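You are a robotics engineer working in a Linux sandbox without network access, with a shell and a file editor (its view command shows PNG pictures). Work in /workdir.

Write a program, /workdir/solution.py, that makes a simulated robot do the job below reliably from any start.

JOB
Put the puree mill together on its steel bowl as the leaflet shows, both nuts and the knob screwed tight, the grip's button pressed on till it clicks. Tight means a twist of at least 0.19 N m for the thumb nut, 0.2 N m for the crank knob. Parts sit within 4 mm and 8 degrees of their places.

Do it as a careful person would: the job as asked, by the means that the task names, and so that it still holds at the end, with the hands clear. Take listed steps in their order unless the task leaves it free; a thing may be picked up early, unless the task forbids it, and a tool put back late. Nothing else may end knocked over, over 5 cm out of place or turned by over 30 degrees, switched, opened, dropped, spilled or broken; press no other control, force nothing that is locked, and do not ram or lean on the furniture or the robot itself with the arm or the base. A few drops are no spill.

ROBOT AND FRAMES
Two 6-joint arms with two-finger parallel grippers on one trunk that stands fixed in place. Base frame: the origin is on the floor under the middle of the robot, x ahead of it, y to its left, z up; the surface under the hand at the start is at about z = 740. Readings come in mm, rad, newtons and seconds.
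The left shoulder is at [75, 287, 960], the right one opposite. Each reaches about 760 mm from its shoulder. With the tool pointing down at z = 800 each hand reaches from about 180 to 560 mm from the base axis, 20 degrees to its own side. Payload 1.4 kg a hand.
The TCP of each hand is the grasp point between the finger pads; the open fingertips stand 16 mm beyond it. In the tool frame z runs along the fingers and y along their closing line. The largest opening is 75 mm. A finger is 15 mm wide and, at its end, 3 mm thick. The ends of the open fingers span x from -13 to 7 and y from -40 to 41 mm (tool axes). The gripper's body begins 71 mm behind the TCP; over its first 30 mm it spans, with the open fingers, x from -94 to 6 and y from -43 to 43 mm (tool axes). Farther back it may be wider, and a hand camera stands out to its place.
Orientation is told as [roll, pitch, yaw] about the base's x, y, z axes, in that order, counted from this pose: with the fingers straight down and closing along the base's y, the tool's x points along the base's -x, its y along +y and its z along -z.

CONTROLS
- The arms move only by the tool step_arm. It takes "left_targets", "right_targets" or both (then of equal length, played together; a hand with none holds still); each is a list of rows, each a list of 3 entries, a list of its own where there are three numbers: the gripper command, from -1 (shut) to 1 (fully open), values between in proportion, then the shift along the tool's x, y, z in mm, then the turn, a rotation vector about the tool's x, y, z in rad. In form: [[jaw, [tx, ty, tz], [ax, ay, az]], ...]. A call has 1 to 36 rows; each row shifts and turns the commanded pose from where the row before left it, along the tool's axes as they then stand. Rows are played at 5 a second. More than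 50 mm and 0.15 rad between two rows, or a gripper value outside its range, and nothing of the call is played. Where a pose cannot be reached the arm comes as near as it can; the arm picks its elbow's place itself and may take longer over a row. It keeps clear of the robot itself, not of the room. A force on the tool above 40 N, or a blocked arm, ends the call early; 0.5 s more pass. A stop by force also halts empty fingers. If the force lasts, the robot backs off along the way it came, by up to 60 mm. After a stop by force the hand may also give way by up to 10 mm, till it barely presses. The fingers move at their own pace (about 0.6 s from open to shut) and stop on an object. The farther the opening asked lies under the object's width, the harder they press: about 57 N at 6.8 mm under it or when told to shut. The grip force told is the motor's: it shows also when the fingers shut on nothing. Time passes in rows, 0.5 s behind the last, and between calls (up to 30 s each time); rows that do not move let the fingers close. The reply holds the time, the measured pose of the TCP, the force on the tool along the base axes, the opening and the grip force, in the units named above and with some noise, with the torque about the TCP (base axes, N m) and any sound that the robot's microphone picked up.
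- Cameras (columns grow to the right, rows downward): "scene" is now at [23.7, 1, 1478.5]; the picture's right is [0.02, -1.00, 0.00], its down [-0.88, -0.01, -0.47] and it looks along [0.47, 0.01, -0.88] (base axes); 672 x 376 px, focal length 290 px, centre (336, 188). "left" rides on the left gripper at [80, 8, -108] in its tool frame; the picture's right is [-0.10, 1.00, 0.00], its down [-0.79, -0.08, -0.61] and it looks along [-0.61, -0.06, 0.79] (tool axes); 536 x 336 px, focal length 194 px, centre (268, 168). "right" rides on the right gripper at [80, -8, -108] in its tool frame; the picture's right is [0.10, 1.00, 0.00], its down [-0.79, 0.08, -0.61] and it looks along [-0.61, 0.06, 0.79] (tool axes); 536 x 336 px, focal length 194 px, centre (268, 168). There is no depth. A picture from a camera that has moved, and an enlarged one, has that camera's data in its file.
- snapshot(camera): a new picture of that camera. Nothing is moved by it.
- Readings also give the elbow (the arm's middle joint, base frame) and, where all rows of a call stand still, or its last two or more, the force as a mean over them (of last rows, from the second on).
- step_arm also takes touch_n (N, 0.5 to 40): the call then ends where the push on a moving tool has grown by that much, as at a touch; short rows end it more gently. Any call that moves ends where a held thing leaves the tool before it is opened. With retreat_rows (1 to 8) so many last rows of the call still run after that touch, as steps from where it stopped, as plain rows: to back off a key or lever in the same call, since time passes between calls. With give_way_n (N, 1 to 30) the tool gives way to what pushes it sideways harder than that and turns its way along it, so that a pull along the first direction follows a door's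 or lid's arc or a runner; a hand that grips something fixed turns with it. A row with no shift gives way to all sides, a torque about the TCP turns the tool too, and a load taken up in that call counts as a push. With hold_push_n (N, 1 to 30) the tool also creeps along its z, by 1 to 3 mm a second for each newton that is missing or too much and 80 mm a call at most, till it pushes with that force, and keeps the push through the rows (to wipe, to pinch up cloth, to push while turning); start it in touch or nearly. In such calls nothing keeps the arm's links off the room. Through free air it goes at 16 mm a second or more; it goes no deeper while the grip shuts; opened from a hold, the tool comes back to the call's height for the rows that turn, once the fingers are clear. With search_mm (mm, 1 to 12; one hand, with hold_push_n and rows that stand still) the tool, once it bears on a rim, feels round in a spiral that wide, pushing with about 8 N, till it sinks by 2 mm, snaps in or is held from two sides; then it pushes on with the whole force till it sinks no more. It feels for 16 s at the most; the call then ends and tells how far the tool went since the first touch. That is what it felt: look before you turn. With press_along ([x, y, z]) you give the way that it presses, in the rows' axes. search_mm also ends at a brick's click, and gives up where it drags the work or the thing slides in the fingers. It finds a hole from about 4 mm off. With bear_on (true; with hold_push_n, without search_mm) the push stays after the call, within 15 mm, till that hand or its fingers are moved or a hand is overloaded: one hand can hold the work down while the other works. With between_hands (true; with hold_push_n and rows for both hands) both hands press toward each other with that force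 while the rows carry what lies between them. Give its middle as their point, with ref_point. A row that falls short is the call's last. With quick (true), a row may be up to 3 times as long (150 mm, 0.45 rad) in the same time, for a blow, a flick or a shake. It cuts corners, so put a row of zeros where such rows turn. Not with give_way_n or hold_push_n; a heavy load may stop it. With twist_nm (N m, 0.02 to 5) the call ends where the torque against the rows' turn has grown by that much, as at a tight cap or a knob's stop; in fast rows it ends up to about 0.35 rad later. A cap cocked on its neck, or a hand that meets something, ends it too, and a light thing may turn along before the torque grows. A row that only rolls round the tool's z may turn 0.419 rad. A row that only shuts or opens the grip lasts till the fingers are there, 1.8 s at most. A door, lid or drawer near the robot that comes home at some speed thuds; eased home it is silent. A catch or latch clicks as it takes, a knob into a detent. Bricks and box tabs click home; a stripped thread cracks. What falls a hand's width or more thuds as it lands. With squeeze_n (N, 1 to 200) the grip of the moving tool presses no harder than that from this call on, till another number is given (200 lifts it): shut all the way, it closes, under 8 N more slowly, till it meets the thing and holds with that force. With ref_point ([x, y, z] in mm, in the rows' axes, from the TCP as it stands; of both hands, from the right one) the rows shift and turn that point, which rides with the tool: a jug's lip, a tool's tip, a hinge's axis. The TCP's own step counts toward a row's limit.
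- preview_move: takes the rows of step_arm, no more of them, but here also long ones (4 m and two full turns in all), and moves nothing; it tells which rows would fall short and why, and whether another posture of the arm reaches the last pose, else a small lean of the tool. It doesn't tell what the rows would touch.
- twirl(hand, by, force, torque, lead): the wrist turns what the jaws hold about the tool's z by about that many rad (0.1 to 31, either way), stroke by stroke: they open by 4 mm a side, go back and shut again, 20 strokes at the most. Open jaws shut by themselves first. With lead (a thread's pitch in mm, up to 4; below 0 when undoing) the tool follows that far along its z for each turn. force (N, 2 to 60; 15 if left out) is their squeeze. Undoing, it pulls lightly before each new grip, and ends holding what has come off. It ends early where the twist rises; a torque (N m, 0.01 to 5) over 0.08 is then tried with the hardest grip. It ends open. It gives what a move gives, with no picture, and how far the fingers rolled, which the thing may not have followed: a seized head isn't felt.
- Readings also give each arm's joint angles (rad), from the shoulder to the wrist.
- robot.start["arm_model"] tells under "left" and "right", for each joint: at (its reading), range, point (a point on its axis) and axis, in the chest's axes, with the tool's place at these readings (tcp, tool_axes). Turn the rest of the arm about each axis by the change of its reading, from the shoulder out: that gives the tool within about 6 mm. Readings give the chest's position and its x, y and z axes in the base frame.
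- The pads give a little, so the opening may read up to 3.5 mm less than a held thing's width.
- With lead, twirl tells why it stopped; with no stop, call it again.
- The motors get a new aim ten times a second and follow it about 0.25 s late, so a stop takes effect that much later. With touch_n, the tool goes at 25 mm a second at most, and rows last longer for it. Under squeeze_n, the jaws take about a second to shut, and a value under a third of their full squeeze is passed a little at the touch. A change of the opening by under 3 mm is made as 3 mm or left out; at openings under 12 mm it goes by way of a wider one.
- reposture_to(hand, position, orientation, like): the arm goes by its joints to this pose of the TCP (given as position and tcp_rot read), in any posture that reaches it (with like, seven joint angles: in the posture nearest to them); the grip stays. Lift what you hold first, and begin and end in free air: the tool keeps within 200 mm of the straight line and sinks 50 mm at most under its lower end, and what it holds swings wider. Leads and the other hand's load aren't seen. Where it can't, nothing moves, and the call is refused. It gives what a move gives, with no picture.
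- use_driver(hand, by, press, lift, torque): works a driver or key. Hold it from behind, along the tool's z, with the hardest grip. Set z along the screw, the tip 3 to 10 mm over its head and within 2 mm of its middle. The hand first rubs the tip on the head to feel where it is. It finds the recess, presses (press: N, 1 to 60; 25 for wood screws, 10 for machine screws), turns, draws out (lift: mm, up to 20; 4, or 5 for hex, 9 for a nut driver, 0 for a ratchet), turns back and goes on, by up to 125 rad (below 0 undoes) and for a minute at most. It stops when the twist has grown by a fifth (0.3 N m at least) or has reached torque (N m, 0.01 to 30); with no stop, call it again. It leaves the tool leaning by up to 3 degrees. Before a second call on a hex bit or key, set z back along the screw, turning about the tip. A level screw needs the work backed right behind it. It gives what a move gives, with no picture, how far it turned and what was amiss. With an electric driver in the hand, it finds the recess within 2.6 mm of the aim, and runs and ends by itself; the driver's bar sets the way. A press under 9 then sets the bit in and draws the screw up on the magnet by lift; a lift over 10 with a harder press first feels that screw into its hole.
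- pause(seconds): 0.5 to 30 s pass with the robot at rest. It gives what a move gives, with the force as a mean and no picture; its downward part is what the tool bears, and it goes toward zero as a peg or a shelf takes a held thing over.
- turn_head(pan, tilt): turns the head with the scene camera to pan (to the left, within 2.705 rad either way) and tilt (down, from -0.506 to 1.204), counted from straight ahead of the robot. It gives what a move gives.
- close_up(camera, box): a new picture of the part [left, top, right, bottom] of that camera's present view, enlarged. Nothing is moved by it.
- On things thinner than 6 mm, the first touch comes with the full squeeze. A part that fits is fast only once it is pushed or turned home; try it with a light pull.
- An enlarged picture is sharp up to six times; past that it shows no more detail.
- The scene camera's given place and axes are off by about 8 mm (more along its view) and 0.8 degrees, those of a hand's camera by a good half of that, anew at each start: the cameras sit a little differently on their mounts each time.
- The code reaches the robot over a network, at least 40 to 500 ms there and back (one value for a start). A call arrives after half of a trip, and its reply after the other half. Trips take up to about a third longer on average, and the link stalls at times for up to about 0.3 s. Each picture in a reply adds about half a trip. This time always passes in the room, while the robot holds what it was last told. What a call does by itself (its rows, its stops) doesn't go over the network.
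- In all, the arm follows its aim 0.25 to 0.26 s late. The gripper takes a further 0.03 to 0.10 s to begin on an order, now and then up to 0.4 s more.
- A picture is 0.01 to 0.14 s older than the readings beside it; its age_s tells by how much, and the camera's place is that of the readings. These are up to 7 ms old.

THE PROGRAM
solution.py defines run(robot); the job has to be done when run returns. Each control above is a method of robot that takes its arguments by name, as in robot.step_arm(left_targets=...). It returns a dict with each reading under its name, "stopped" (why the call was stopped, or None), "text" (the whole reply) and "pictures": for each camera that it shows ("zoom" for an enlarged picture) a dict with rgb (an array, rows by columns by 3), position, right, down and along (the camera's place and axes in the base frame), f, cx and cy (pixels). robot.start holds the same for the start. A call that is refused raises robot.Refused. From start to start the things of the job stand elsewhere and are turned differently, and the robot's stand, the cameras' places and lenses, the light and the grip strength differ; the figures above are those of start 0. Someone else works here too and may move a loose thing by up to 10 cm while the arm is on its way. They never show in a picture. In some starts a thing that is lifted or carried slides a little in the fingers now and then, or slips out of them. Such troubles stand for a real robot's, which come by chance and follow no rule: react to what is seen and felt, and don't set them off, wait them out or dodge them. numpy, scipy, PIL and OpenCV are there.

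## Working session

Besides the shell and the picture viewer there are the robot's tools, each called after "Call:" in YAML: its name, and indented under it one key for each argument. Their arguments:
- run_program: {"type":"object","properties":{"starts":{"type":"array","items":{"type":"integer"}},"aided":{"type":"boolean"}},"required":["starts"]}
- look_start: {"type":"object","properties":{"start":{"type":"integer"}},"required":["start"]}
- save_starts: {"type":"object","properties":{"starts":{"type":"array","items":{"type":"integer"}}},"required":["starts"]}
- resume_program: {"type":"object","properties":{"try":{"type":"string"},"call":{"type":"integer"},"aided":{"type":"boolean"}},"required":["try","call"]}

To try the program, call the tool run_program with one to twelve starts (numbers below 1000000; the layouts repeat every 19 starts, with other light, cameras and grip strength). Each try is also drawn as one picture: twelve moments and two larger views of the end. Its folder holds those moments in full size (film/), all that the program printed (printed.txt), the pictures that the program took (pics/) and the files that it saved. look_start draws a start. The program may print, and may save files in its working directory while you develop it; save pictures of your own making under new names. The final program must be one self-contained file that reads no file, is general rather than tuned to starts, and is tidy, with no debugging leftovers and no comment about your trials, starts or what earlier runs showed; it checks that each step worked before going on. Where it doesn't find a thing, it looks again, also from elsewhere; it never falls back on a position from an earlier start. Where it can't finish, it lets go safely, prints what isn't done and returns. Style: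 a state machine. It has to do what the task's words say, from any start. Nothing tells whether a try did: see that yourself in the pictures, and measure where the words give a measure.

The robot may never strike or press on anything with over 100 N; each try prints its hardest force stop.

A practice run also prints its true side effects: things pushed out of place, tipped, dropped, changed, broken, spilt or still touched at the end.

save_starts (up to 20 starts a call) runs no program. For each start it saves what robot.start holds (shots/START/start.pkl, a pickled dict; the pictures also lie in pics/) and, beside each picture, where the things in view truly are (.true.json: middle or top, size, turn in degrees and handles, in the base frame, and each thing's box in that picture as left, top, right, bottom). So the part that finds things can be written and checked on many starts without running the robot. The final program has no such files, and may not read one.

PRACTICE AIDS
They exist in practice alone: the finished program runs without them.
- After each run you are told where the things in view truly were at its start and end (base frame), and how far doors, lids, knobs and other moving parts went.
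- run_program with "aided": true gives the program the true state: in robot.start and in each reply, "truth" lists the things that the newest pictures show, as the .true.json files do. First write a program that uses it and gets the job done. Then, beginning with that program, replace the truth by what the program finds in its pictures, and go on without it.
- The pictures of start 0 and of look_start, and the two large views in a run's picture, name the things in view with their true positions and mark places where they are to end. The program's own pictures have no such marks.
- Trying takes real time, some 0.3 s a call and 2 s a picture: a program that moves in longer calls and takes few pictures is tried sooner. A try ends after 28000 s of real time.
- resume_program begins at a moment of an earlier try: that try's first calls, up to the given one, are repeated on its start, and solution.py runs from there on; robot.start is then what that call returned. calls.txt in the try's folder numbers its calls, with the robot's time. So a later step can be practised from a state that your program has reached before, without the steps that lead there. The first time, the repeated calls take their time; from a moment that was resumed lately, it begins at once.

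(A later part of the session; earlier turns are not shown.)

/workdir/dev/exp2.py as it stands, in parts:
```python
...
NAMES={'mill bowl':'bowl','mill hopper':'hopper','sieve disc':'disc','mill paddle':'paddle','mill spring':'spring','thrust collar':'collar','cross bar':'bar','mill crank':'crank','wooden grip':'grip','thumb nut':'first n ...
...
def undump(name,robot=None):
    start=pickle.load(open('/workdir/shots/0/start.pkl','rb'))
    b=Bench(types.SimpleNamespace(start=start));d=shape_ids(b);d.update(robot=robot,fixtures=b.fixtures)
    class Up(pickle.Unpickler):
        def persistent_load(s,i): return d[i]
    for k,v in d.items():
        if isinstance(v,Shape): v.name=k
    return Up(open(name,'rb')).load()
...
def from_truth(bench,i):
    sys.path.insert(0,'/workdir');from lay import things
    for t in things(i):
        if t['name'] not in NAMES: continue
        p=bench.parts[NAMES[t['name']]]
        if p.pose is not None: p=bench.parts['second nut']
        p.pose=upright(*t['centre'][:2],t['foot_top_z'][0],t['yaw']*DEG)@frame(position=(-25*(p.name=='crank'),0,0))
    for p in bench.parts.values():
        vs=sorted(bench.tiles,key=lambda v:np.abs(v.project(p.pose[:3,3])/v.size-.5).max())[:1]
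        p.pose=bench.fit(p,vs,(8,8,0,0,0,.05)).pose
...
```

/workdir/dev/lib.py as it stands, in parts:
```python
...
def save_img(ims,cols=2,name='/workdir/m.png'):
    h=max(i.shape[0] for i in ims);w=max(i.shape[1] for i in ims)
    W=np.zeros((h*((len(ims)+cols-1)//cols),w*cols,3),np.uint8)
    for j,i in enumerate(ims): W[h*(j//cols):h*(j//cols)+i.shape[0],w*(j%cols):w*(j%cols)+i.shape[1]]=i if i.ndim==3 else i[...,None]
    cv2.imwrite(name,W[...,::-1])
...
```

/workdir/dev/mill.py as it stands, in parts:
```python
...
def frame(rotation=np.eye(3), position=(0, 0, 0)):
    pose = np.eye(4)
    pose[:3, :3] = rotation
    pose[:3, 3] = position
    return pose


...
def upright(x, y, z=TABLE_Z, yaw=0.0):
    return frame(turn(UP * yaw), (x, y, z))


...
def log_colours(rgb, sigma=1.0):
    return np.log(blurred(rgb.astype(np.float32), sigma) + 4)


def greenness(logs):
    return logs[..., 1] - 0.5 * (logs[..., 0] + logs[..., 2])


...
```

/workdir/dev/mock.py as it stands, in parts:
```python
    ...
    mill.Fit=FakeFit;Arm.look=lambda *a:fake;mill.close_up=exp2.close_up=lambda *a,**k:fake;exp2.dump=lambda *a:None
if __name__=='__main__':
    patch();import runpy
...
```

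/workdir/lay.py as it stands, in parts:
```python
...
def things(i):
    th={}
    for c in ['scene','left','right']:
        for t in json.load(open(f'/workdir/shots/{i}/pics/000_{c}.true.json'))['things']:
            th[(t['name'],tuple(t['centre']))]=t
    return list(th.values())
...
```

Call:
run_program:
  starts: [24,25,26,27,28,29,30,31,32,33,34,35]
  aided: true

```text
start 24: the program ran to its end; ended at 34 s after 24 calls; force stops 0; side effects: none; picture: runs/025_start24/film.png
truly, at the start (base frame, mm): mill bowl middle [465.0, 121.0, 777.0], turned -63.0 degrees; mill hopper middle [645.0, 412.0, 782.0], turned 93.0 degrees; sieve disc middle [558.0, -71.0, 757.0], turned 11.0 degrees; mill paddle middle [446.0, -348.0, 788.0], turned 165.0 degrees; mill spring middle [377.0, -90.0, 747.0], turned -67.0 degrees; thrust collar middle [276.0, 359.0, 743.0], turned -113.0 degrees; cross bar middle [347.0, 349.0, 757.0], turned -87.0 degrees; mill crank middle [344.0, -198.0, 767.0], turned 84.0 degrees; wooden grip middle [319.0, -86.0, 757.0], turned 74.0 degrees; thumb nut middle [338.0, 209.0, 747.0], turned -131.0 degrees; thumb nut middle [319.0, 18.0, 747.0], turned 122.0 degrees; crank knob middle [263.0, -34.0, 747.0], turned 150.0 degrees; grip button middle [325.0, -129.0, 747.0], turned -128.0 degrees; bar rest middle [347.0, 349.0, 747.0], turned -87.0 degrees
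truly, at the end (base frame, mm): mill bowl middle [465.0, 121.0, 777.0], turned -63.0 degrees; mill hopper middle [645.0, 412.0, 782.0], turned 93.0 degrees; sieve disc middle [558.0, -71.0, 757.0], turned 11.0 degrees; mill paddle middle [446.0, -348.0, 788.0], turned 165.0 degrees; mill spring middle [377.0, -90.0, 747.0], turned -67.0 degrees; thrust collar middle [276.0, 359.0, 743.0], turned -113.0 degrees; cross bar middle [347.0, 349.0, 757.0], turned -87.0 degrees; mill crank middle [344.0, -198.0, 767.0], turned 84.0 degrees; wooden grip middle [319.0, -86.0, 757.0], turned 74.0 degrees; thumb nut middle [338.0, 209.0, 747.0], turned -131.0 degrees; thumb nut middle [319.0, 18.0, 747.0], turned 122.0 degrees; crank knob middle [263.0, -34.0, 747.0], turned 150.0 degrees; grip button middle [325.0, -129.0, 747.0], turned -128.0 degrees; bar rest middle [347.0, 349.0, 747.0], turned -87.0 degrees
fingers left [ 5.66  1.9  -2.35 -0.   -0.    0.  ] 0.8815739587529692
fingers left [ 0.27  0.17  0.18  0.   -0.    0.  ] 0.8527074844847135
fingers right [ 2.77  2.11  3.51 -0.   -0.    0.  ] 0.9315913493489935
fingers right [ 0.09  0.06  0.09  0.   -0.    0.  ] 0.9259536721247597
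wall 03:57:00 27 33.5 4

start 25: the program ran to its end; ended at 26 s after 24 calls; force stops 0; side effects: none; picture: runs/025_start25/film.png
truly, at the start (base frame, mm): mill bowl middle [546.0, 11.0, 777.0], turned -14.0 degrees; mill hopper middle [568.0, 311.0, 782.0], turned 98.0 degrees; sieve disc middle [576.0, -170.0, 757.0], turned 131.0 degrees; mill paddle middle [582.0, -412.0, 788.0], turned -3.0 degrees; mill spring middle [409.0, 110.0, 747.0], turned -75.0 degrees; thrust collar middle [480.0, -290.0, 743.0], turned 92.0 degrees; cross bar middle [362.0, 207.0, 757.0], turned -91.0 degrees; mill crank middle [341.0, 46.0, 767.0], turned -78.0 degrees; wooden grip middle [369.0, -349.0, 757.0], turned 87.0 degrees; thumb nut middle [387.0, -32.0, 747.0], turned 43.0 degrees; thumb nut middle [454.0, -346.0, 747.0], turned -147.0 degrees; crank knob middle [635.0, -292.0, 747.0], turned 54.0 degrees; grip button middle [456.0, -181.0, 747.0], turned 146.0 degrees; bar rest middle [362.0, 207.0, 747.0], turned -91.0 degrees
truly, at the end (base frame, mm): mill bowl middle [546.0, 11.0, 777.0], turned -14.0 degrees; mill hopper middle [568.0, 311.0, 782.0], turned 98.0 degrees; sieve disc middle [576.0, -170.0, 757.0], turned 131.0 degrees; mill paddle middle [582.0, -412.0, 788.0], turned -3.0 degrees; mill spring middle [409.0, 110.0, 747.0], turned -75.0 degrees; thrust collar middle [480.0, -290.0, 743.0], turned 92.0 degrees; cross bar middle [362.0, 207.0, 757.0], turned -91.0 degrees; mill crank middle [341.0, 46.0, 767.0], turned -78.0 degrees; wooden grip middle [369.0, -349.0, 757.0], turned 87.0 degrees; thumb nut middle [387.0, -32.0, 747.0], turned 43.0 degrees; thumb nut middle [454.0, -346.0, 747.0], turned -147.0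 degrees; crank knob middle [635.0, -292.0, 747.0], turned 54.0 degrees; grip button middle [456.0, -181.0, 747.0], turned 146.0 degrees; bar rest middle [362.0, 207.0, 747.0], turned -91.0 degrees
fingers left [ 3.21  1.21  1.25  0.   -0.   -0.  ] 0.9220403785440452
fingers left [ 0.3   0.02  0.15  0.   -0.   -0.  ] 0.9051222607822773
fingers right [-6.95  3.51  7.86  0.   -0.   -0.  ] 0.9171466957339118
fingers right [ 0.18 -0.07  0.13 -0.   -0.   -0.  ] 0.9133079060088765
wall 03:57:19 22 25.7 4

start 26: the program ran to its end; ended at 25 s after 24 calls; force stops 0; side effects: none; picture: runs/025_start26/film.png
truly, at the start (base frame, mm): mill bowl middle [483.0, -13.0, 777.0], turned 169.0 degrees; mill hopper middle [451.0, 195.0, 782.0], turned 97.0 degrees; sieve disc middle [458.0, -195.0, 757.0], turned -110.0 degrees; mill paddle middle [222.0, -382.0, 788.0], turned 73.0 degrees; mill spring middle [274.0, -93.0, 747.0], turned 5.0 degrees; thrust collar middle [374.0, -398.0, 743.0], turned -38.0 degrees; cross bar middle [260.0, 219.0, 757.0], turned -116.0 degrees; mill crank middle [217.0, -196.0, 767.0], turned 105.0 degrees; wooden grip middle [459.0, -316.0, 757.0], turned -112.0 degrees; thumb nut middle [208.0, 89.0, 747.0], turned 60.0 degrees; thumb nut middle [331.0, -112.0, 747.0], turned 125.0 degrees; crank knob middle [277.0, -275.0, 747.0], turned 39.0 degrees; grip button middle [356.0, 20.0, 747.0], turned 153.0 degrees; bar rest middle [260.0, 219.0, 747.0], turned -116.0 degrees; leaflet middle [705.0, 27.0, 873.0], turned -91.0 degrees
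truly, at the end (base frame, mm): mill bowl middle [483.0, -13.0, 777.0], turned 169.0 degrees; mill hopper middle [451.0, 195.0, 782.0], turned 97.0 degrees; sieve disc middle [458.0, -195.0, 757.0], turned -110.0 degrees; mill paddle middle [222.0, -382.0, 788.0], turned 73.0 degrees; mill spring middle [274.0, -93.0, 747.0], turned 5.0 degrees; thrust collar middle [374.0, -398.0, 743.0], turned -38.0 degrees; cross bar middle [260.0, 219.0, 757.0], turned -116.0 degrees; mill crank middle [217.0, -196.0, 767.0], turned 105.0 degrees; wooden grip middle [459.0, -316.0, 757.0], turned -112.0 degrees; thumb nut middle [208.0, 89.0, 747.0], turned 60.0 degrees; thumb nut middle [331.0, -112.0, 747.0], turned 125.0 degrees; crank knob middle [277.0, -275.0, 747.0], turned 39.0 degrees; grip button middle [356.0, 20.0, 747.0], turned 153.0 degrees; bar rest middle [260.0, 219.0, 747.0], turned -116.0 degrees
fingers left [-7.16  5.92  6.63 -0.   -0.   -0.  ] 0.9431721551694909
fingers left [ 0.09 -0.1  -0.01 -0.   -0.   -0.  ] 0.8767227765773729
fingers right [ 4.2   4.24 -0.96  0.   -0.   -0.  ] 0.9494001907003525
fingers right [ 0.11  0.04  0.01  0.   -0.    0.  ] 0.9220653153251578
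wall 03:57:08 24 25.3 4

start 27: the program ran to its end; ended at 27 s after 24 calls; force stops 0; side effects: none; picture: runs/025_start27/film.png
truly, at the start (base frame, mm): mill bowl middle [582.0, -39.0, 777.0], turned 88.0 degrees; mill hopper middle [575.0, 214.0, 782.0], turned -84.0 degrees; sieve disc middle [475.0, -218.0, 757.0], turned 13.0 degrees; mill paddle middle [439.0, -437.0, 788.0], turned -174.0 degrees; mill spring middle [355.0, 202.0, 747.0], turned 113.0 degrees; thrust collar middle [326.0, 81.0, 743.0], turned 178.0 degrees; cross bar middle [385.0, 54.0, 757.0], turned -96.0 degrees; mill crank middle [596.0, -191.0, 767.0], turned -60.0 degrees; wooden grip middle [361.0, -318.0, 757.0], turned 154.0 degrees; thumb nut middle [325.0, -209.0, 747.0], turned 104.0 degrees; thumb nut middle [310.0, -41.0, 747.0], turned -65.0 degrees; crank knob middle [438.0, -86.0, 747.0], turned 72.0 degrees; grip button middle [329.0, -388.0, 747.0], turned 163.0 degrees; bar rest middle [385.0, 54.0, 747.0], turned -96.0 degrees
truly, at the end (base frame, mm): mill bowl middle [582.0, -39.0, 777.0], turned 88.0 degrees; mill hopper middle [575.0, 214.0, 782.0], turned -84.0 degrees; sieve disc middle [475.0, -218.0, 757.0], turned 13.0 degrees; mill paddle middle [439.0, -437.0, 788.0], turned -174.0 degrees; mill spring middle [355.0, 202.0, 747.0], turned 113.0 degrees; thrust collar middle [326.0, 81.0, 743.0], turned 178.0 degrees; cross bar middle [385.0, 54.0, 757.0], turned -96.0 degrees; mill crank middle [596.0, -191.0, 767.0], turned -60.0 degrees; wooden grip middle [361.0, -318.0, 757.0], turned 154.0 degrees; thumb nut middle [325.0, -209.0, 747.0], turned 104.0 degrees; thumb nut middle [310.0, -41.0, 747.0], turned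 -65.0 degrees; crank knob middle [438.0, -86.0, 747.0], turned 72.0 degrees; grip button middle [329.0, -388.0, 747.0], turned 163.0 degrees
fingers left [ 2.31 -1.12 -0.21  0.   -0.   -0.  ] 0.9476953454994493
fingers left [ 0.06 -0.06  0.01  0.   -0.   -0.  ] 0.9514733473800582
fingers right [-2.39 -5.82 -1.54 -0.   -0.    0.  ] 0.9268496066297474
fingers right [ 0.27 -0.02  0.07  0.   -0.    0.  ] 0.9103800262681961
wall 03:57:09 25 27.0 4

start 28: the program ran to its end; ended at 27 s after 24 calls; force stops 0; side effects: none; picture: runs/025_start28/film.png
truly, at the start (base frame, mm): mill bowl middle [508.0, -63.0, 777.0], turned -83.0 degrees; mill hopper middle [531.0, 159.0, 782.0], turned 93.0 degrees; sieve disc middle [600.0, -257.0, 757.0], turned -115.0 degrees; mill paddle middle [546.0, -513.0, 788.0], turned 34.0 degrees; mill spring middle [628.0, -108.0, 747.0], turned -126.0 degrees; thrust collar middle [415.0, -379.0, 743.0], turned 46.0 degrees; cross bar middle [387.0, 138.0, 757.0], turned -90.0 degrees; mill crank middle [432.0, -246.0, 767.0], turned -158.0 degrees; wooden grip middle [322.0, -188.0, 757.0], turned -75.0 degrees; thumb nut middle [329.0, -81.0, 747.0], turned 9.0 degrees; crank knob middle [369.0, -18.0, 747.0], turned 31.0 degrees; grip button middle [381.0, -434.0, 747.0], turned -64.0 degrees; bar rest middle [387.0, 138.0, 747.0], turned -90.0 degrees
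truly, at the end (base frame, mm): mill bowl middle [508.0, -63.0, 777.0], turned -83.0 degrees; mill hopper middle [531.0, 159.0, 782.0], turned 93.0 degrees; sieve disc middle [600.0, -257.0, 757.0], turned -115.0 degrees; mill paddle middle [546.0, -513.0, 788.0], turned 34.0 degrees; mill spring middle [628.0, -108.0, 747.0], turned -126.0 degrees; thrust collar middle [415.0, -379.0, 743.0], turned 46.0 degrees; cross bar middle [387.0, 138.0, 757.0], turned -90.0 degrees; mill crank middle [432.0, -246.0, 767.0], turned -158.0 degrees; wooden grip middle [322.0, -188.0, 757.0], turned -75.0 degrees; thumb nut middle [329.0, -81.0, 747.0], turned 9.0 degrees; thumb nut middle [616.0, -27.0, 747.0], turned 132.0 degrees; crank knob middle [369.0, -18.0, 747.0], turned 31.0 degrees; grip button middle [381.0, -434.0, 747.0], turned -64.0 degrees; bar rest middle [387.0, 138.0, 747.0], turned -90.0 degrees
fingers left [-1.54 -0.01 -2.69  0.   -0.   -0.  ] 0.9037361275038199
fingers left [ 0.33 -0.06  0.17 -0.   -0.   -0.  ] 0.9212484007189107
fingers right [-4.88 -1.91  4.45  0.   -0.01 -0.  ] 0.8864160356049611
fingers right [ 0.5  -0.08  0.23 -0.   -0.   -0.  ] 0.895785451346318
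wall 03:56:59 25 27.3 4

start 29: the program ran to its end; ended at 28 s after 24 calls; force stops 0; side effects: none; picture: runs/025_start29/film.png
truly, at the start (base frame, mm): mill bowl middle [365.0, -78.0, 777.0], turned 15.0 degrees; mill hopper middle [458.0, 196.0, 782.0], turned -105.0 degrees; sieve disc middle [600.0, -426.0, 757.0], turned -70.0 degrees; mill paddle middle [350.0, -556.0, 788.0], turned 170.0 degrees; mill spring middle [226.0, -282.0, 747.0], turned -11.0 degrees; thrust collar middle [559.0, -143.0, 743.0], turned -48.0 degrees; cross bar middle [293.0, 125.0, 757.0], turned -84.0 degrees; mill crank middle [445.0, -289.0, 767.0], turned 34.0 degrees; wooden grip middle [390.0, -399.0, 757.0], turned 83.0 degrees; thumb nut middle [235.0, -154.0, 747.0], turned -121.0 degrees; thumb nut middle [288.0, -197.0, 747.0], turned 168.0 degrees; crank knob middle [336.0, -340.0, 747.0], turned 156.0 degrees; grip button middle [219.0, -340.0, 747.0], turned -30.0 degrees; bar rest middle [293.0, 125.0, 747.0], turned -84.0 degrees
truly, at the end (base frame, mm): mill bowl middle [365.0, -78.0, 777.0], turned 15.0 degrees; mill hopper middle [458.0, 196.0, 782.0], turned -105.0 degrees; sieve disc middle [600.0, -426.0, 757.0], turned -70.0 degrees; mill paddle middle [350.0, -556.0, 788.0], turned 170.0 degrees; mill spring middle [226.0, -282.0, 747.0], turned -11.0 degrees; thrust collar middle [559.0, -143.0, 743.0], turned -48.0 degrees; cross bar middle [293.0, 125.0, 757.0], turned -84.0 degrees; mill crank middle [445.0, -289.0, 767.0], turned 34.0 degrees; wooden grip middle [390.0, -399.0, 757.0], turned 83.0 degrees; thumb nut middle [235.0, -154.0, 747.0], turned -121.0 degrees; thumb nut middle [288.0, -197.0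, 747.0], turned 168.0 degrees; crank knob middle [336.0, -340.0, 747.0], turned 156.0 degrees; grip button middle [219.0, -340.0, 747.0], turned -30.0 degrees; bar rest middle [293.0, 125.0, 747.0], turned -84.0 degrees
fingers left [ 6.41  2.45 -1.89  0.01  0.   -0.  ] 0.9215875168426181
fingers left [ 0.01  0.05 -0.03  0.    0.   -0.  ] 0.9259980610445779
fingers right [ 5.76 -3.32 -4.31  0.   -0.    0.  ] 0.9384416584811275
fingers right [ 0.1   0.11 -0.01  0.   -0.    0.  ] 0.9195454207483135
wall 03:56:59 26 27.6 4

start 30: the program ran to its end; ended at 26 s after 24 calls; force stops 0; side effects: none; picture: runs/025_start30/film.png
truly, at the start (base frame, mm): mill bowl middle [495.0, 4.0, 777.0], turned 169.0 degrees; mill hopper middle [470.0, 288.0, 782.0], turned 111.0 degrees; sieve disc middle [512.0, -176.0, 757.0], turned 77.0 degrees; mill paddle middle [545.0, -333.0, 788.0], turned -108.0 degrees; mill spring middle [312.0, -243.0, 747.0], turned -119.0 degrees; thrust collar middle [209.0, 110.0, 743.0], turned 157.0 degrees; cross bar middle [310.0, 270.0, 757.0], turned -97.0 degrees; mill crank middle [249.0, -102.0, 767.0], turned 176.0 degrees; wooden grip middle [227.0, 8.0, 757.0], turned -43.0 degrees; thumb nut middle [261.0, 111.0, 747.0], turned 96.0 degrees; thumb nut middle [339.0, -85.0, 747.0], turned -111.0 degrees; crank knob middle [337.0, -1.0, 747.0], turned -151.0 degrees; grip button middle [358.0, -159.0, 747.0], turned -147.0 degrees; bar rest middle [310.0, 270.0, 747.0], turned -97.0 degrees; leaflet middle [718.0, -11.0, 873.0], turned -86.0 degrees
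truly, at the end (base frame, mm): mill bowl middle [495.0, 4.0, 777.0], turned 169.0 degrees; mill hopper middle [470.0, 288.0, 782.0], turned 111.0 degrees; sieve disc middle [512.0, -176.0, 757.0], turned 77.0 degrees; mill paddle middle [545.0, -333.0, 788.0], turned -108.0 degrees; mill spring middle [312.0, -243.0, 747.0], turned -119.0 degrees; thrust collar middle [209.0, 110.0, 743.0], turned 157.0 degrees; cross bar middle [310.0, 270.0, 757.0], turned -97.0 degrees; mill crank middle [249.0, -102.0, 767.0], turned 176.0 degrees; wooden grip middle [227.0, 8.0, 757.0], turned -43.0 degrees; thumb nut middle [261.0, 111.0, 747.0], turned 96.0 degrees; thumb nut middle [339.0, -85.0, 747.0], turned -111.0 degrees; crank knob middle [337.0, -1.0, 747.0], turned -151.0 degrees; grip button middle [358.0, -159.0, 747.0], turned -147.0 degrees; bar rest middle [310.0, 270.0, 747.0], turned -97.0 degrees
fingers left [ 3.86  0.91 -4.94 -0.   -0.   -0.  ] 0.8828648381030992
fingers left [ 0.32  0.01  0.09  0.   -0.   -0.  ] 0.8725049970337111
fingers right [ 0.95 -1.19  5.73 -0.   -0.    0.  ] 0.9246999799903018
fingers right [ 0.29  0.06  0.12 -0.   -0.    0.  ] 0.8703256762823892
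wall 03:57:20 23 26.4 4

start 31: the program ran to its end; ended at 28 s after 24 calls; force stops 0; side effects: none; picture: runs/025_start31/film.png
truly, at the start (base frame, mm): mill bowl middle [457.0, 54.0, 777.0], turned -82.0 degrees; mill hopper middle [454.0, 325.0, 782.0], turned -100.0 degrees; sieve disc middle [350.0, -148.0, 757.0], turned -82.0 degrees; mill paddle middle [611.0, -285.0, 788.0], turned 168.0 degrees; mill spring middle [342.0, -18.0, 747.0], turned 28.0 degrees; thrust collar middle [204.0, 249.0, 743.0], turned 11.0 degrees; cross bar middle [298.0, 190.0, 757.0], turned -70.0 degrees; mill crank middle [308.0, -278.0, 767.0], turned 133.0 degrees; wooden grip middle [541.0, -130.0, 757.0], turned -83.0 degrees; thumb nut middle [526.0, 176.0, 747.0], turned 97.0 degrees; thumb nut middle [211.0, 159.0, 747.0], turned -54.0 degrees; crank knob middle [273.0, 52.0, 747.0], turned -75.0 degrees; grip button middle [205.0, -136.0, 747.0], turned 96.0 degrees; bar rest middle [298.0, 190.0, 747.0], turned -70.0 degrees
truly, at the end (base frame, mm): mill bowl middle [457.0, 54.0, 777.0], turned -82.0 degrees; mill hopper middle [454.0, 325.0, 782.0], turned -100.0 degrees; sieve disc middle [350.0, -148.0, 757.0], turned -82.0 degrees; mill paddle middle [611.0, -285.0, 788.0], turned 168.0 degrees; mill spring middle [342.0, -18.0, 747.0], turned 28.0 degrees; thrust collar middle [204.0, 249.0, 743.0], turned 11.0 degrees; cross bar middle [298.0, 190.0, 757.0], turned -70.0 degrees; mill crank middle [308.0, -278.0, 767.0], turned 133.0 degrees; wooden grip middle [541.0, -130.0, 757.0], turned -83.0 degrees; thumb nut middle [526.0, 176.0, 747.0], turned 97.0 degrees; thumb nut middle [211.0, 159.0, 747.0], turned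 -54.0 degrees; crank knob middle [273.0, 52.0, 747.0], turned -75.0 degrees; grip button middle [205.0, -136.0, 747.0], turned 96.0 degrees; bar rest middle [298.0, 190.0, 747.0], turned -70.0 degrees
fingers left [-6.25  4.31  3.58  0.01 -0.   -0.  ] 0.9280320197115595
fingers left [ 0.16  0.08  0.05  0.   -0.   -0.  ] 0.8128533749690805
fingers right [-6.72  0.46  5.47 -0.   -0.    0.  ] 0.930069831976155
fingers right [ 0.05  0.04  0.02  0.   -0.    0.  ] 0.9241217854482232
wall 03:56:59 26 28.1 3

start 32: the program ran to its end; ended at 27 s after 24 calls; force stops 0; side effects: none; picture: runs/025_start32/film.png
truly, at the start (base frame, mm): mill bowl middle [586.0, -82.0, 777.0], turned -174.0 degrees; mill hopper middle [594.0, 151.0, 782.0], turned 9.0 degrees; sieve disc middle [507.0, -234.0, 757.0], turned -175.0 degrees; mill paddle middle [631.0, -472.0, 788.0], turned 90.0 degrees; mill spring middle [417.0, -73.0, 747.0], turned -80.0 degrees; thrust collar middle [470.0, -106.0, 743.0], turned -106.0 degrees; cross bar middle [394.0, 139.0, 757.0], turned -95.0 degrees; mill crank middle [328.0, -380.0, 767.0], turned -10.0 degrees; wooden grip middle [481.0, -465.0, 757.0], turned 172.0 degrees; thumb nut middle [350.0, -84.0, 747.0], turned 103.0 degrees; thumb nut middle [322.0, 135.0, 747.0], turned 126.0 degrees; crank knob middle [360.0, -271.0, 747.0], turned 105.0 degrees; grip button middle [418.0, -291.0, 747.0], turned 66.0 degrees; bar rest middle [394.0, 139.0, 747.0], turned -95.0 degrees
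truly, at the end (base frame, mm): mill bowl middle [586.0, -82.0, 777.0], turned -174.0 degrees; mill hopper middle [594.0, 151.0, 782.0], turned 9.0 degrees; sieve disc middle [507.0, -234.0, 757.0], turned -175.0 degrees; mill paddle middle [631.0, -472.0, 788.0], turned 90.0 degrees; mill spring middle [417.0, -73.0, 747.0], turned -80.0 degrees; thrust collar middle [470.0, -106.0, 743.0], turned -106.0 degrees; cross bar middle [394.0, 139.0, 757.0], turned -95.0 degrees; mill crank middle [328.0, -380.0, 767.0], turned -10.0 degrees; wooden grip middle [481.0, -465.0, 757.0], turned 172.0 degrees; thumb nut middle [350.0, -84.0, 747.0], turned 103.0 degrees; thumb nut middle [322.0, 135.0, 747.0], turned 126.0 degrees; crank knob middle [360.0, -271.0, 747.0], turned 105.0 degrees; grip button middle [418.0, -291.0, 747.0], turned 66.0 degrees; bar rest middle [394.0, 139.0, 747.0], turned -95.0 degrees
fingers left [-2.81  0.04  6.67 -0.   -0.    0.  ] 0.8711668462131226
fingers left [ 0.34 -0.07  0.18 -0.   -0.   -0.  ] 0.9299642629597655
fingers right [-0.02 -4.15  5.38  0.01 -0.   -0.  ] 0.9281189227843719
fingers right [ 0.29 -0.03  0.13  0.   -0.   -0.  ] 0.9155321893850886
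wall 03:57:10 26 26.7 4

start 33: the program ran to its end; ended at 30 s after 24 calls; force stops 0; side effects: none; picture: runs/025_start33/film.png
truly, at the start (base frame, mm): mill bowl middle [523.0, 25.0, 777.0], turned 20.0 degrees; mill hopper middle [540.0, 242.0, 782.0], turned -95.0 degrees; sieve disc middle [486.0, -145.0, 757.0], turned -88.0 degrees; mill paddle middle [510.0, -412.0, 788.0], turned 85.0 degrees; mill spring middle [453.0, -238.0, 747.0], turned 166.0 degrees; thrust collar middle [312.0, 135.0, 743.0], turned -5.0 degrees; cross bar middle [380.0, 256.0, 757.0], turned -106.0 degrees; mill crank middle [372.0, -147.0, 767.0], turned -82.0 degrees; wooden grip middle [653.0, -223.0, 757.0], turned 18.0 degrees; thumb nut middle [303.0, -107.0, 747.0], turned 168.0 degrees; thumb nut middle [289.0, 74.0, 747.0], turned 144.0 degrees; crank knob middle [386.0, -282.0, 747.0], turned -104.0 degrees; grip button middle [542.0, -275.0, 747.0], turned 67.0 degrees; bar rest middle [380.0, 256.0, 747.0], turned -106.0 degrees
truly, at the end (base frame, mm): mill bowl middle [523.0, 25.0, 777.0], turned 20.0 degrees; mill hopper middle [540.0, 242.0, 782.0], turned -95.0 degrees; sieve disc middle [486.0, -145.0, 757.0], turned -88.0 degrees; mill paddle middle [510.0, -412.0, 788.0], turned 85.0 degrees; mill spring middle [453.0, -238.0, 747.0], turned 166.0 degrees; thrust collar middle [312.0, 135.0, 743.0], turned -5.0 degrees; cross bar middle [380.0, 256.0, 757.0], turned -106.0 degrees; mill crank middle [372.0, -147.0, 767.0], turned -82.0 degrees; wooden grip middle [653.0, -223.0, 757.0], turned 18.0 degrees; thumb nut middle [303.0, -107.0, 747.0], turned 168.0 degrees; thumb nut middle [289.0, 74.0, 747.0], turned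 144.0 degrees; crank knob middle [386.0, -282.0, 747.0], turned -104.0 degrees; grip button middle [542.0, -275.0, 747.0], turned 67.0 degrees; bar rest middle [380.0, 256.0, 747.0], turned -106.0 degrees
fingers left [-0.11 -5.22  1.44 -0.01  0.    0.01] 0.9016115123806918
fingers left [-0.1   0.05 -0.09 -0.    0.    0.  ] 0.8683398123869779
fingers right [ 7.26  2.13  2.97  0.01 -0.   -0.  ] 0.9255703910040869
fingers right [ 0.12  0.15  0.08  0.   -0.    0.  ] 0.9206624281226249
wall 03:57:21 24 30.3 4

start 34: the program ran to its end; ended at 26 s after 24 calls; force stops 0; side effects: none; picture: runs/025_start34/film.png
truly, at the start (base frame, mm): mill bowl middle [543.0, -43.0, 777.0], turned -88.0 degrees; mill hopper middle [550.0, 254.0, 782.0], turned -179.0 degrees; sieve disc middle [544.0, -222.0, 757.0], turned 175.0 degrees; mill paddle middle [462.0, -509.0, 788.0], turned -134.0 degrees; mill spring middle [566.0, 89.0, 747.0], turned -140.0 degrees; thrust collar middle [366.0, -122.0, 743.0], turned 86.0 degrees; cross bar middle [333.0, 56.0, 757.0], turned -91.0 degrees; mill crank middle [410.0, -232.0, 767.0], turned 125.0 degrees; wooden grip middle [544.0, -383.0, 757.0], turned -120.0 degrees; thumb nut middle [447.0, 75.0, 747.0], turned -167.0 degrees; thumb nut middle [414.0, -11.0, 747.0], turned -99.0 degrees; crank knob middle [381.0, -331.0, 747.0], turned 72.0 degrees; grip button middle [421.0, -108.0, 747.0], turned 9.0 degrees; bar rest middle [333.0, 56.0, 747.0], turned -91.0 degrees
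truly, at the end (base frame, mm): mill bowl middle [543.0, -43.0, 777.0], turned -88.0 degrees; mill hopper middle [550.0, 254.0, 782.0], turned -179.0 degrees; sieve disc middle [544.0, -222.0, 757.0], turned 175.0 degrees; mill paddle middle [462.0, -509.0, 788.0], turned -134.0 degrees; mill spring middle [566.0, 89.0, 747.0], turned -140.0 degrees; thrust collar middle [366.0, -122.0, 743.0], turned 86.0 degrees; cross bar middle [333.0, 56.0, 757.0], turned -91.0 degrees; mill crank middle [410.0, -232.0, 767.0], turned 125.0 degrees; wooden grip middle [544.0, -383.0, 757.0], turned -120.0 degrees; thumb nut middle [447.0, 75.0, 747.0], turned -167.0 degrees; thumb nut middle [414.0, -11.0, 747.0], turned -99.0 degrees; crank knob middle [381.0, -331.0, 747.0], turned 72.0 degrees; grip button middle [421.0, -108.0, 747.0], turned 9.0 degrees; bar rest middle [333.0, 56.0, 747.0], turned -91.0 degrees
fingers left [-3.2   0.17 -2.26  0.   -0.01 -0.  ] 0.9097205450608661
fingers left [ 0.36  0.06  0.3   0.   -0.   -0.  ] 0.9064798113812153
fingers right [ 5.29 -3.26 -3.49  0.   -0.01 -0.  ] 0.9067846452254831
fingers right [ 0.36 -0.05  0.22  0.   -0.   -0.  ] 0.8709128443233634
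wall 03:57:19 22 25.8 4

start 35: the program ran to its end; ended at 25 s after 24 calls; force stops 0; side effects: none; picture: runs/025_start35/film.png
truly, at the start (base frame, mm): mill bowl middle [592.0, 131.0, 777.0], turned 126.0 degrees; mill hopper middle [564.0, 452.0, 782.0], turned -79.0 degrees; sieve disc middle [634.0, -99.0, 757.0], turned -95.0 degrees; mill paddle middle [553.0, -353.0, 788.0], turned -100.0 degrees; mill spring middle [460.0, 19.0, 747.0], turned -169.0 degrees; thrust collar middle [299.0, 215.0, 743.0], turned -118.0 degrees; cross bar middle [410.0, 357.0, 757.0], turned -92.0 degrees; mill crank middle [381.0, -50.0, 767.0], turned 17.0 degrees; wooden grip middle [517.0, -35.0, 757.0], turned -53.0 degrees; thumb nut middle [385.0, 158.0, 747.0], turned 125.0 degrees; thumb nut middle [532.0, 272.0, 747.0], turned -20.0 degrees; crank knob middle [443.0, -139.0, 747.0], turned 82.0 degrees; grip button middle [315.0, -36.0, 747.0], turned 104.0 degrees; bar rest middle [410.0, 357.0, 747.0], turned -92.0 degrees
truly, at the end (base frame, mm): mill bowl middle [592.0, 131.0, 777.0], turned 126.0 degrees; mill hopper middle [564.0, 452.0, 782.0], turned -79.0 degrees; sieve disc middle [634.0, -99.0, 757.0], turned -95.0 degrees; mill paddle middle [553.0, -353.0, 788.0], turned -100.0 degrees; mill spring middle [460.0, 19.0, 747.0], turned -169.0 degrees; thrust collar middle [299.0, 215.0, 743.0], turned -118.0 degrees; cross bar middle [410.0, 357.0, 757.0], turned -92.0 degrees; mill crank middle [381.0, -50.0, 767.0], turned 17.0 degrees; wooden grip middle [517.0, -35.0, 757.0], turned -53.0 degrees; thumb nut middle [385.0, 158.0, 747.0], turned 125.0 degrees; thumb nut middle [532.0, 272.0, 747.0], turned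 -20.0 degrees; crank knob middle [443.0, -139.0, 747.0], turned 82.0 degrees; grip button middle [315.0, -36.0, 747.0], turned 104.0 degrees; bar rest middle [410.0, 357.0, 747.0], turned -92.0 degrees
fingers left [ 7.44 -2.57 -3.26  0.   -0.   -0.  ] 0.9250555965372701
fingers left [ 0.08  0.08  0.08  0.   -0.   -0.  ] 0.922376365780501
fingers right [ 0.33  3.17  6.31 -0.   -0.    0.  ] 0.8884560340915614
fingers right [ 0.19  0.06  0.15 -0.   -0.    0.  ] 0.9212066784544941
wall 03:57:07 24 24.7 4
```

Call:
run_program:
  starts: [36,37,38]
  aided: true

```text
start 36: the program ran to its end; ended at 32 s after 24 calls; force stops 0; side effects: none; picture: runs/026_start36/film.png
truly, at the start (base frame, mm): mill bowl middle [439.0, 101.0, 777.0], turned -18.0 degrees; mill hopper middle [503.0, 314.0, 782.0], turned -90.0 degrees; sieve disc middle [527.0, -102.0, 757.0], turned -84.0 degrees; mill paddle middle [495.0, -275.0, 788.0], turned 150.0 degrees; mill spring middle [337.0, 356.0, 747.0], turned 64.0 degrees; thrust collar middle [349.0, -62.0, 743.0], turned -176.0 degrees; cross bar middle [238.0, 171.0, 757.0], turned -82.0 degrees; mill crank middle [291.0, -308.0, 767.0], turned -93.0 degrees; wooden grip middle [324.0, -164.0, 757.0], turned 102.0 degrees; thumb nut middle [373.0, 302.0, 747.0], turned -168.0 degrees; thumb nut middle [313.0, 428.0, 747.0], turned -158.0 degrees; crank knob middle [222.0, -174.0, 747.0], turned 34.0 degrees; grip button middle [395.0, -220.0, 747.0], turned 84.0 degrees; bar rest middle [238.0, 171.0, 747.0], turned -82.0 degrees
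truly, at the end (base frame, mm): mill bowl middle [439.0, 101.0, 777.0], turned -18.0 degrees; mill hopper middle [503.0, 314.0, 782.0], turned -90.0 degrees; sieve disc middle [527.0, -102.0, 757.0], turned -84.0 degrees; mill paddle middle [495.0, -275.0, 788.0], turned 150.0 degrees; mill spring middle [337.0, 356.0, 747.0], turned 64.0 degrees; thrust collar middle [349.0, -62.0, 743.0], turned -176.0 degrees; cross bar middle [238.0, 171.0, 757.0], turned -82.0 degrees; mill crank middle [291.0, -308.0, 767.0], turned -93.0 degrees; wooden grip middle [324.0, -164.0, 757.0], turned 102.0 degrees; thumb nut middle [373.0, 302.0, 747.0], turned -168.0 degrees; thumb nut middle [313.0, 428.0, 747.0], turned -158.0 degrees; crank knob middle [222.0, -174.0, 747.0], turned 34.0 degrees; grip button middle [395.0, -220.0, 747.0], turned 84.0 degrees; bar rest middle [238.0, 171.0, 747.0], turned -82.0 degrees
fingers left [ 0.16  4.02  3.71  0.   -0.01 -0.  ] 0.8694527525834995
fingers left [ 0.34  0.15  0.23  0.   -0.   -0.  ] 0.7300416932701131
fingers right [ 2.76  0.41  5.8   0.    0.   -0.  ] 0.9085859471479991
fingers right [-0.03  0.02 -0.    0.    0.   -0.  ] 0.8836995998051268
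wall 03:57:58 22 32.2 4

start 37: the program ran to its end; ended at 30 s after 24 calls; force stops 0; side effects: none; picture: runs/026_start37/film.png
truly, at the start (base frame, mm): mill bowl middle [575.0, 191.0, 777.0], turned -100.0 degrees; mill hopper middle [638.0, 487.0, 782.0], turned -67.0 degrees; sieve disc middle [596.0, -55.0, 757.0], turned -12.0 degrees; mill paddle middle [471.0, -285.0, 788.0], turned 104.0 degrees; mill spring middle [494.0, 348.0, 747.0], turned 66.0 degrees; thrust collar middle [451.0, 163.0, 743.0], turned -87.0 degrees; cross bar middle [406.0, 383.0, 757.0], turned -99.0 degrees; mill crank middle [487.0, 14.0, 767.0], turned -114.0 degrees; wooden grip middle [433.0, 210.0, 757.0], turned 30.0 degrees; thumb nut middle [351.0, 41.0, 747.0], turned -34.0 degrees; thumb nut middle [549.0, 315.0, 747.0], turned 55.0 degrees; crank knob middle [648.0, 62.0, 747.0], turned 87.0 degrees; grip button middle [406.0, 84.0, 747.0], turned 161.0 degrees; bar rest middle [406.0, 383.0, 747.0], turned -99.0 degrees
truly, at the end (base frame, mm): mill bowl middle [575.0, 191.0, 777.0], turned -100.0 degrees; mill hopper middle [638.0, 487.0, 782.0], turned -67.0 degrees; sieve disc middle [596.0, -55.0, 757.0], turned -12.0 degrees; mill paddle middle [471.0, -285.0, 788.0], turned 104.0 degrees; mill spring middle [494.0, 348.0, 747.0], turned 66.0 degrees; thrust collar middle [451.0, 163.0, 743.0], turned -87.0 degrees; cross bar middle [406.0, 383.0, 757.0], turned -99.0 degrees; mill crank middle [487.0, 14.0, 767.0], turned -114.0 degrees; wooden grip middle [433.0, 210.0, 757.0], turned 30.0 degrees; thumb nut middle [351.0, 41.0, 747.0], turned -34.0 degrees; thumb nut middle [549.0, 315.0, 747.0], turned 55.0 degrees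; crank knob middle [648.0, 62.0, 747.0], turned 87.0 degrees; grip button middle [406.0, 84.0, 747.0], turned 161.0 degrees; bar rest middle [406.0, 383.0, 747.0], turned -99.0 degrees
fingers left [ 0.91 -2.58  3.3  -0.   -0.01  0.  ] 0.8838861284849665
fingers left [ 0.56 -0.1   0.42 -0.   -0.01 -0.  ] 0.913998017863764
fingers right [-2.51  0.43  5.19  0.   -0.   -0.  ] 0.8445171917726885
fingers right [ 0.19  0.    0.18  0.   -0.   -0.  ] 0.9261183055281834
wall 03:57:57 20 29.8 4

start 38: the program ran to its end; ended at 33 s after 24 calls; force stops 0; side effects: none; picture: runs/026_start38/film.png
truly, at the start (base frame, mm): mill bowl middle [409.0, 15.0, 777.0], turned -110.0 degrees; mill hopper middle [498.0, 348.0, 782.0], turned -159.0 degrees; sieve disc middle [540.0, -158.0, 757.0], turned 81.0 degrees; mill paddle middle [549.0, -321.0, 788.0], turned -41.0 degrees; mill spring middle [216.0, -21.0, 747.0], turned 135.0 degrees; thrust collar middle [404.0, -171.0, 743.0], turned 120.0 degrees; cross bar middle [261.0, 206.0, 757.0], turned -125.0 degrees; mill crank middle [310.0, -121.0, 767.0], turned -83.0 degrees; wooden grip middle [220.0, -223.0, 757.0], turned -119.0 degrees; thumb nut middle [387.0, 147.0, 747.0], turned -9.0 degrees; thumb nut middle [514.0, 171.0, 747.0], turned -157.0 degrees; crank knob middle [233.0, -377.0, 747.0], turned 168.0 degrees; grip button middle [325.0, -198.0, 747.0], turned -38.0 degrees; bar rest middle [261.0, 206.0, 747.0], turned -125.0 degrees
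truly, at the end (base frame, mm): mill bowl middle [409.0, 15.0, 777.0], turned -110.0 degrees; mill hopper middle [498.0, 348.0, 782.0], turned -159.0 degrees; sieve disc middle [540.0, -158.0, 757.0], turned 81.0 degrees; mill paddle middle [549.0, -321.0, 788.0], turned -41.0 degrees; mill spring middle [216.0, -21.0, 747.0], turned 135.0 degrees; thrust collar middle [404.0, -171.0, 743.0], turned 120.0 degrees; cross bar middle [261.0, 206.0, 757.0], turned -125.0 degrees; mill crank middle [310.0, -121.0, 767.0], turned -83.0 degrees; wooden grip middle [220.0, -223.0, 757.0], turned -119.0 degrees; thumb nut middle [387.0, 147.0, 747.0], turned -9.0 degrees; thumb nut middle [514.0, 171.0, 747.0], turned -157.0 degrees; crank knob middle [233.0, -377.0, 747.0], turned 168.0 degrees; grip button middle [325.0, -198.0, 747.0], turned -38.0 degrees; bar rest middle [261.0, 206.0, 747.0], turned -125.0 degrees
fingers left [10.85  3.32 -8.25  0.   -0.01 -0.  ] 0.9189551772810518
fingers left [ 0.44  0.01  0.25  0.   -0.   -0.  ] 0.8765387060112038
fingers right [-0.67  6.03  0.12  0.   -0.   -0.  ] 0.8623119084187582
fingers right [ 0.28  0.11  0.14  0.   -0.   -0.  ] 0.7585036655281325
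wall 03:57:58 22 32.9 2
```

```bash
cd /workdir/dev; cat > sv.py <<'EOF'
from exp2 import *
def survey(s):
    return undump(glob.glob('/workdir/runs/02[456]_start%d/survey.pkl'%s)[0])
def true_poses(s):
    sys.path.insert(0,'/workdir');from lay import things
    out={}
    for t in things(s%19):
        if t['name'] not in NAMES: continue
        n=NAMES[t['name']]
        if n in out: n='second nut'
        out[n]=upright(*t['centre'][:2],t['foot_top_z'][0],t['yaw']*DEG)@frame(position=(-25*(n=='crank'),0,0))
    out.setdefault('second nut',upright(616,-27))
    return out
if __name__=='__main__':
    ims=[]
    for s in range(20,39):
        b,sights,tr=survey(s);im=b.scene.rgb[20:290,116:556].copy();cv2.putText(im,str(s),(3,14),0,.5,(255,255,0));ims.append(cv2.resize(im,None,fx=.9,fy=.9))
        t=b.tiles[1];lg=log_colours(t.rgb);g=greenness(lg);m=g>.07
        print(s,t.size,round(t.f),np.median(t.rgb[m],axis=0),round(float(np.median(g[m])),2),[(np.median(v.rgb[tuple(np.round(v.matched[0]).astype(int).T[::-1])],axis=0).astype(int).tolist(),len(v.matched[0])) for a,r,v,_ in sights],[x['centre']+[x['yaw']] for x in tr if x['name']=='leaflet'],{x['name'] for x in tr}-set(NAMES)-{'leaflet'})
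    save_img(ims,4)
EOF
python3 sv.py
```

```text
20 [672 376] 968 [ 97. 108.  87.] 0.15 [([87, 101, 83], 323), ([95, 109, 90], 295), ([91, 106, 86], 367)] [[770.0, 27.0, 873.0, -87.0]] set()
21 [672 376] 972 [104. 121. 102.] 0.15 [([105, 121, 101], 327), ([99, 114, 95], 395), ([102, 115, 94], 331), ([96, 108, 89], 398)] [[773.0, -5.0, 873.0, -83.0]] set()
22 [672 376] 979 [ 94. 113. 101.] 0.15 [([90, 108, 97], 296), ([98, 117, 105], 365), ([99, 113, 99], 394), ([102, 118, 102], 395)] [] set()
23 [672 376] 974 [ 90. 105.  90.] 0.15 [([111, 129, 110], 213), ([105, 121, 104], 330), ([91, 103, 87], 298), ([89, 101, 84], 337)] [] set()
24 [672 376] 974 [123. 148. 132.] 0.14 [([129, 153, 139], 241), ([109, 131, 118], 274), ([126, 143, 125], 392), ([116, 130, 114], 418)] [[787.0, 26.0, 873.0, -88.0]] set()
25 [672 376] 975 [ 99. 115.  97.] 0.16 [([107, 129, 111], 360), ([91, 109, 95], 431), ([93, 111, 96], 313), ([90, 107, 93], 349)] [] set()
26 [672 376] 962 [ 93. 103.  87.] 0.13 [([103, 116, 100], 311), ([102, 115, 99], 434), ([94, 109, 93], 365), ([81, 96, 81], 465)] [[705.0, 27.0, 873.0, -91.0]] set()
27 [672 376] 973 [114. 130. 113.] 0.14 [([111, 133, 116], 280), ([113, 134, 117], 415), ([116, 128, 109], 358), ([102, 114, 97], 339)] [[785.0, -120.0, 873.0, -92.0]] set()
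28 [672 376] 978 [115. 128. 106.] 0.14 [([109, 128, 110], 279), ([118, 138, 118], 361), ([126, 147, 126], 275), ([129, 152, 131], 314)] [[804.0, -148.0, 873.0, -90.0]] set()
29 [672 376] 969 [101. 113.  99.] 0.12 [([105, 121, 106], 339), ([105, 122, 106], 375), ([75, 84, 71], 413), ([84, 96, 80], 407)] [[709.0, -58.0, 873.0, -86.0]] set()
30 [672 376] 978 [120. 134. 117.] 0.12 [([114, 129, 112], 162), ([108, 122, 106], 243), ([106, 121, 104], 295), ([107, 121, 104], 371)] [[718.0, -11.0, 873.0, -86.0]] set()
31 [672 376] 973 [118. 136. 112.] 0.17 [([82, 92, 77], 236), ([93, 104, 83], 308), ([91, 101, 80], 360)] [[722.0, 17.0, 873.0, -96.0]] set()
32 [672 376] 966 [109. 128. 110.] 0.15 [([111, 132, 117], 323), ([112, 131, 116], 439), ([91, 107, 90], 364), ([103, 120, 102], 372)] [] set()
33 [672 376] 979 [108. 114.  91.] 0.13 [([91, 103, 85], 295), ([82, 92, 77], 338), ([112, 122, 100], 332), ([104, 113, 94], 429)] [] set()
34 [672 376] 970 [104. 117. 103.] 0.12 [([96, 118, 106], 391), ([98, 119, 108], 471), ([107, 122, 105], 406), ([101, 116, 99], 426)] [] set()
35 [672 376] 967 [117. 138. 117.] 0.16 [([142, 170, 150], 281), ([128, 154, 135], 316), ([136, 168, 151], 263), ([122, 149, 134], 347)] [] set()
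36 [672 376] 966 [36. 42. 34.] 0.18 [([104, 106, 83], 236), ([90, 91, 71], 270), ([102, 116, 96], 227), ([90, 102, 84], 246)] [[729.0, 97.0, 873.0, -90.0]] set()
37 [672 376] 972 [109. 123. 107.] 0.13 [([121, 129, 107], 386), ([105, 112, 93], 400), ([100, 111, 94], 339), ([98, 109, 93], 454)] [] set()
38 [672 376] 972 [ 90. 105.  92.] 0.13 [([110, 131, 118], 297), ([111, 128, 115], 228)] [[749.0, 81.0, 873.0, -92.0]] set()
```

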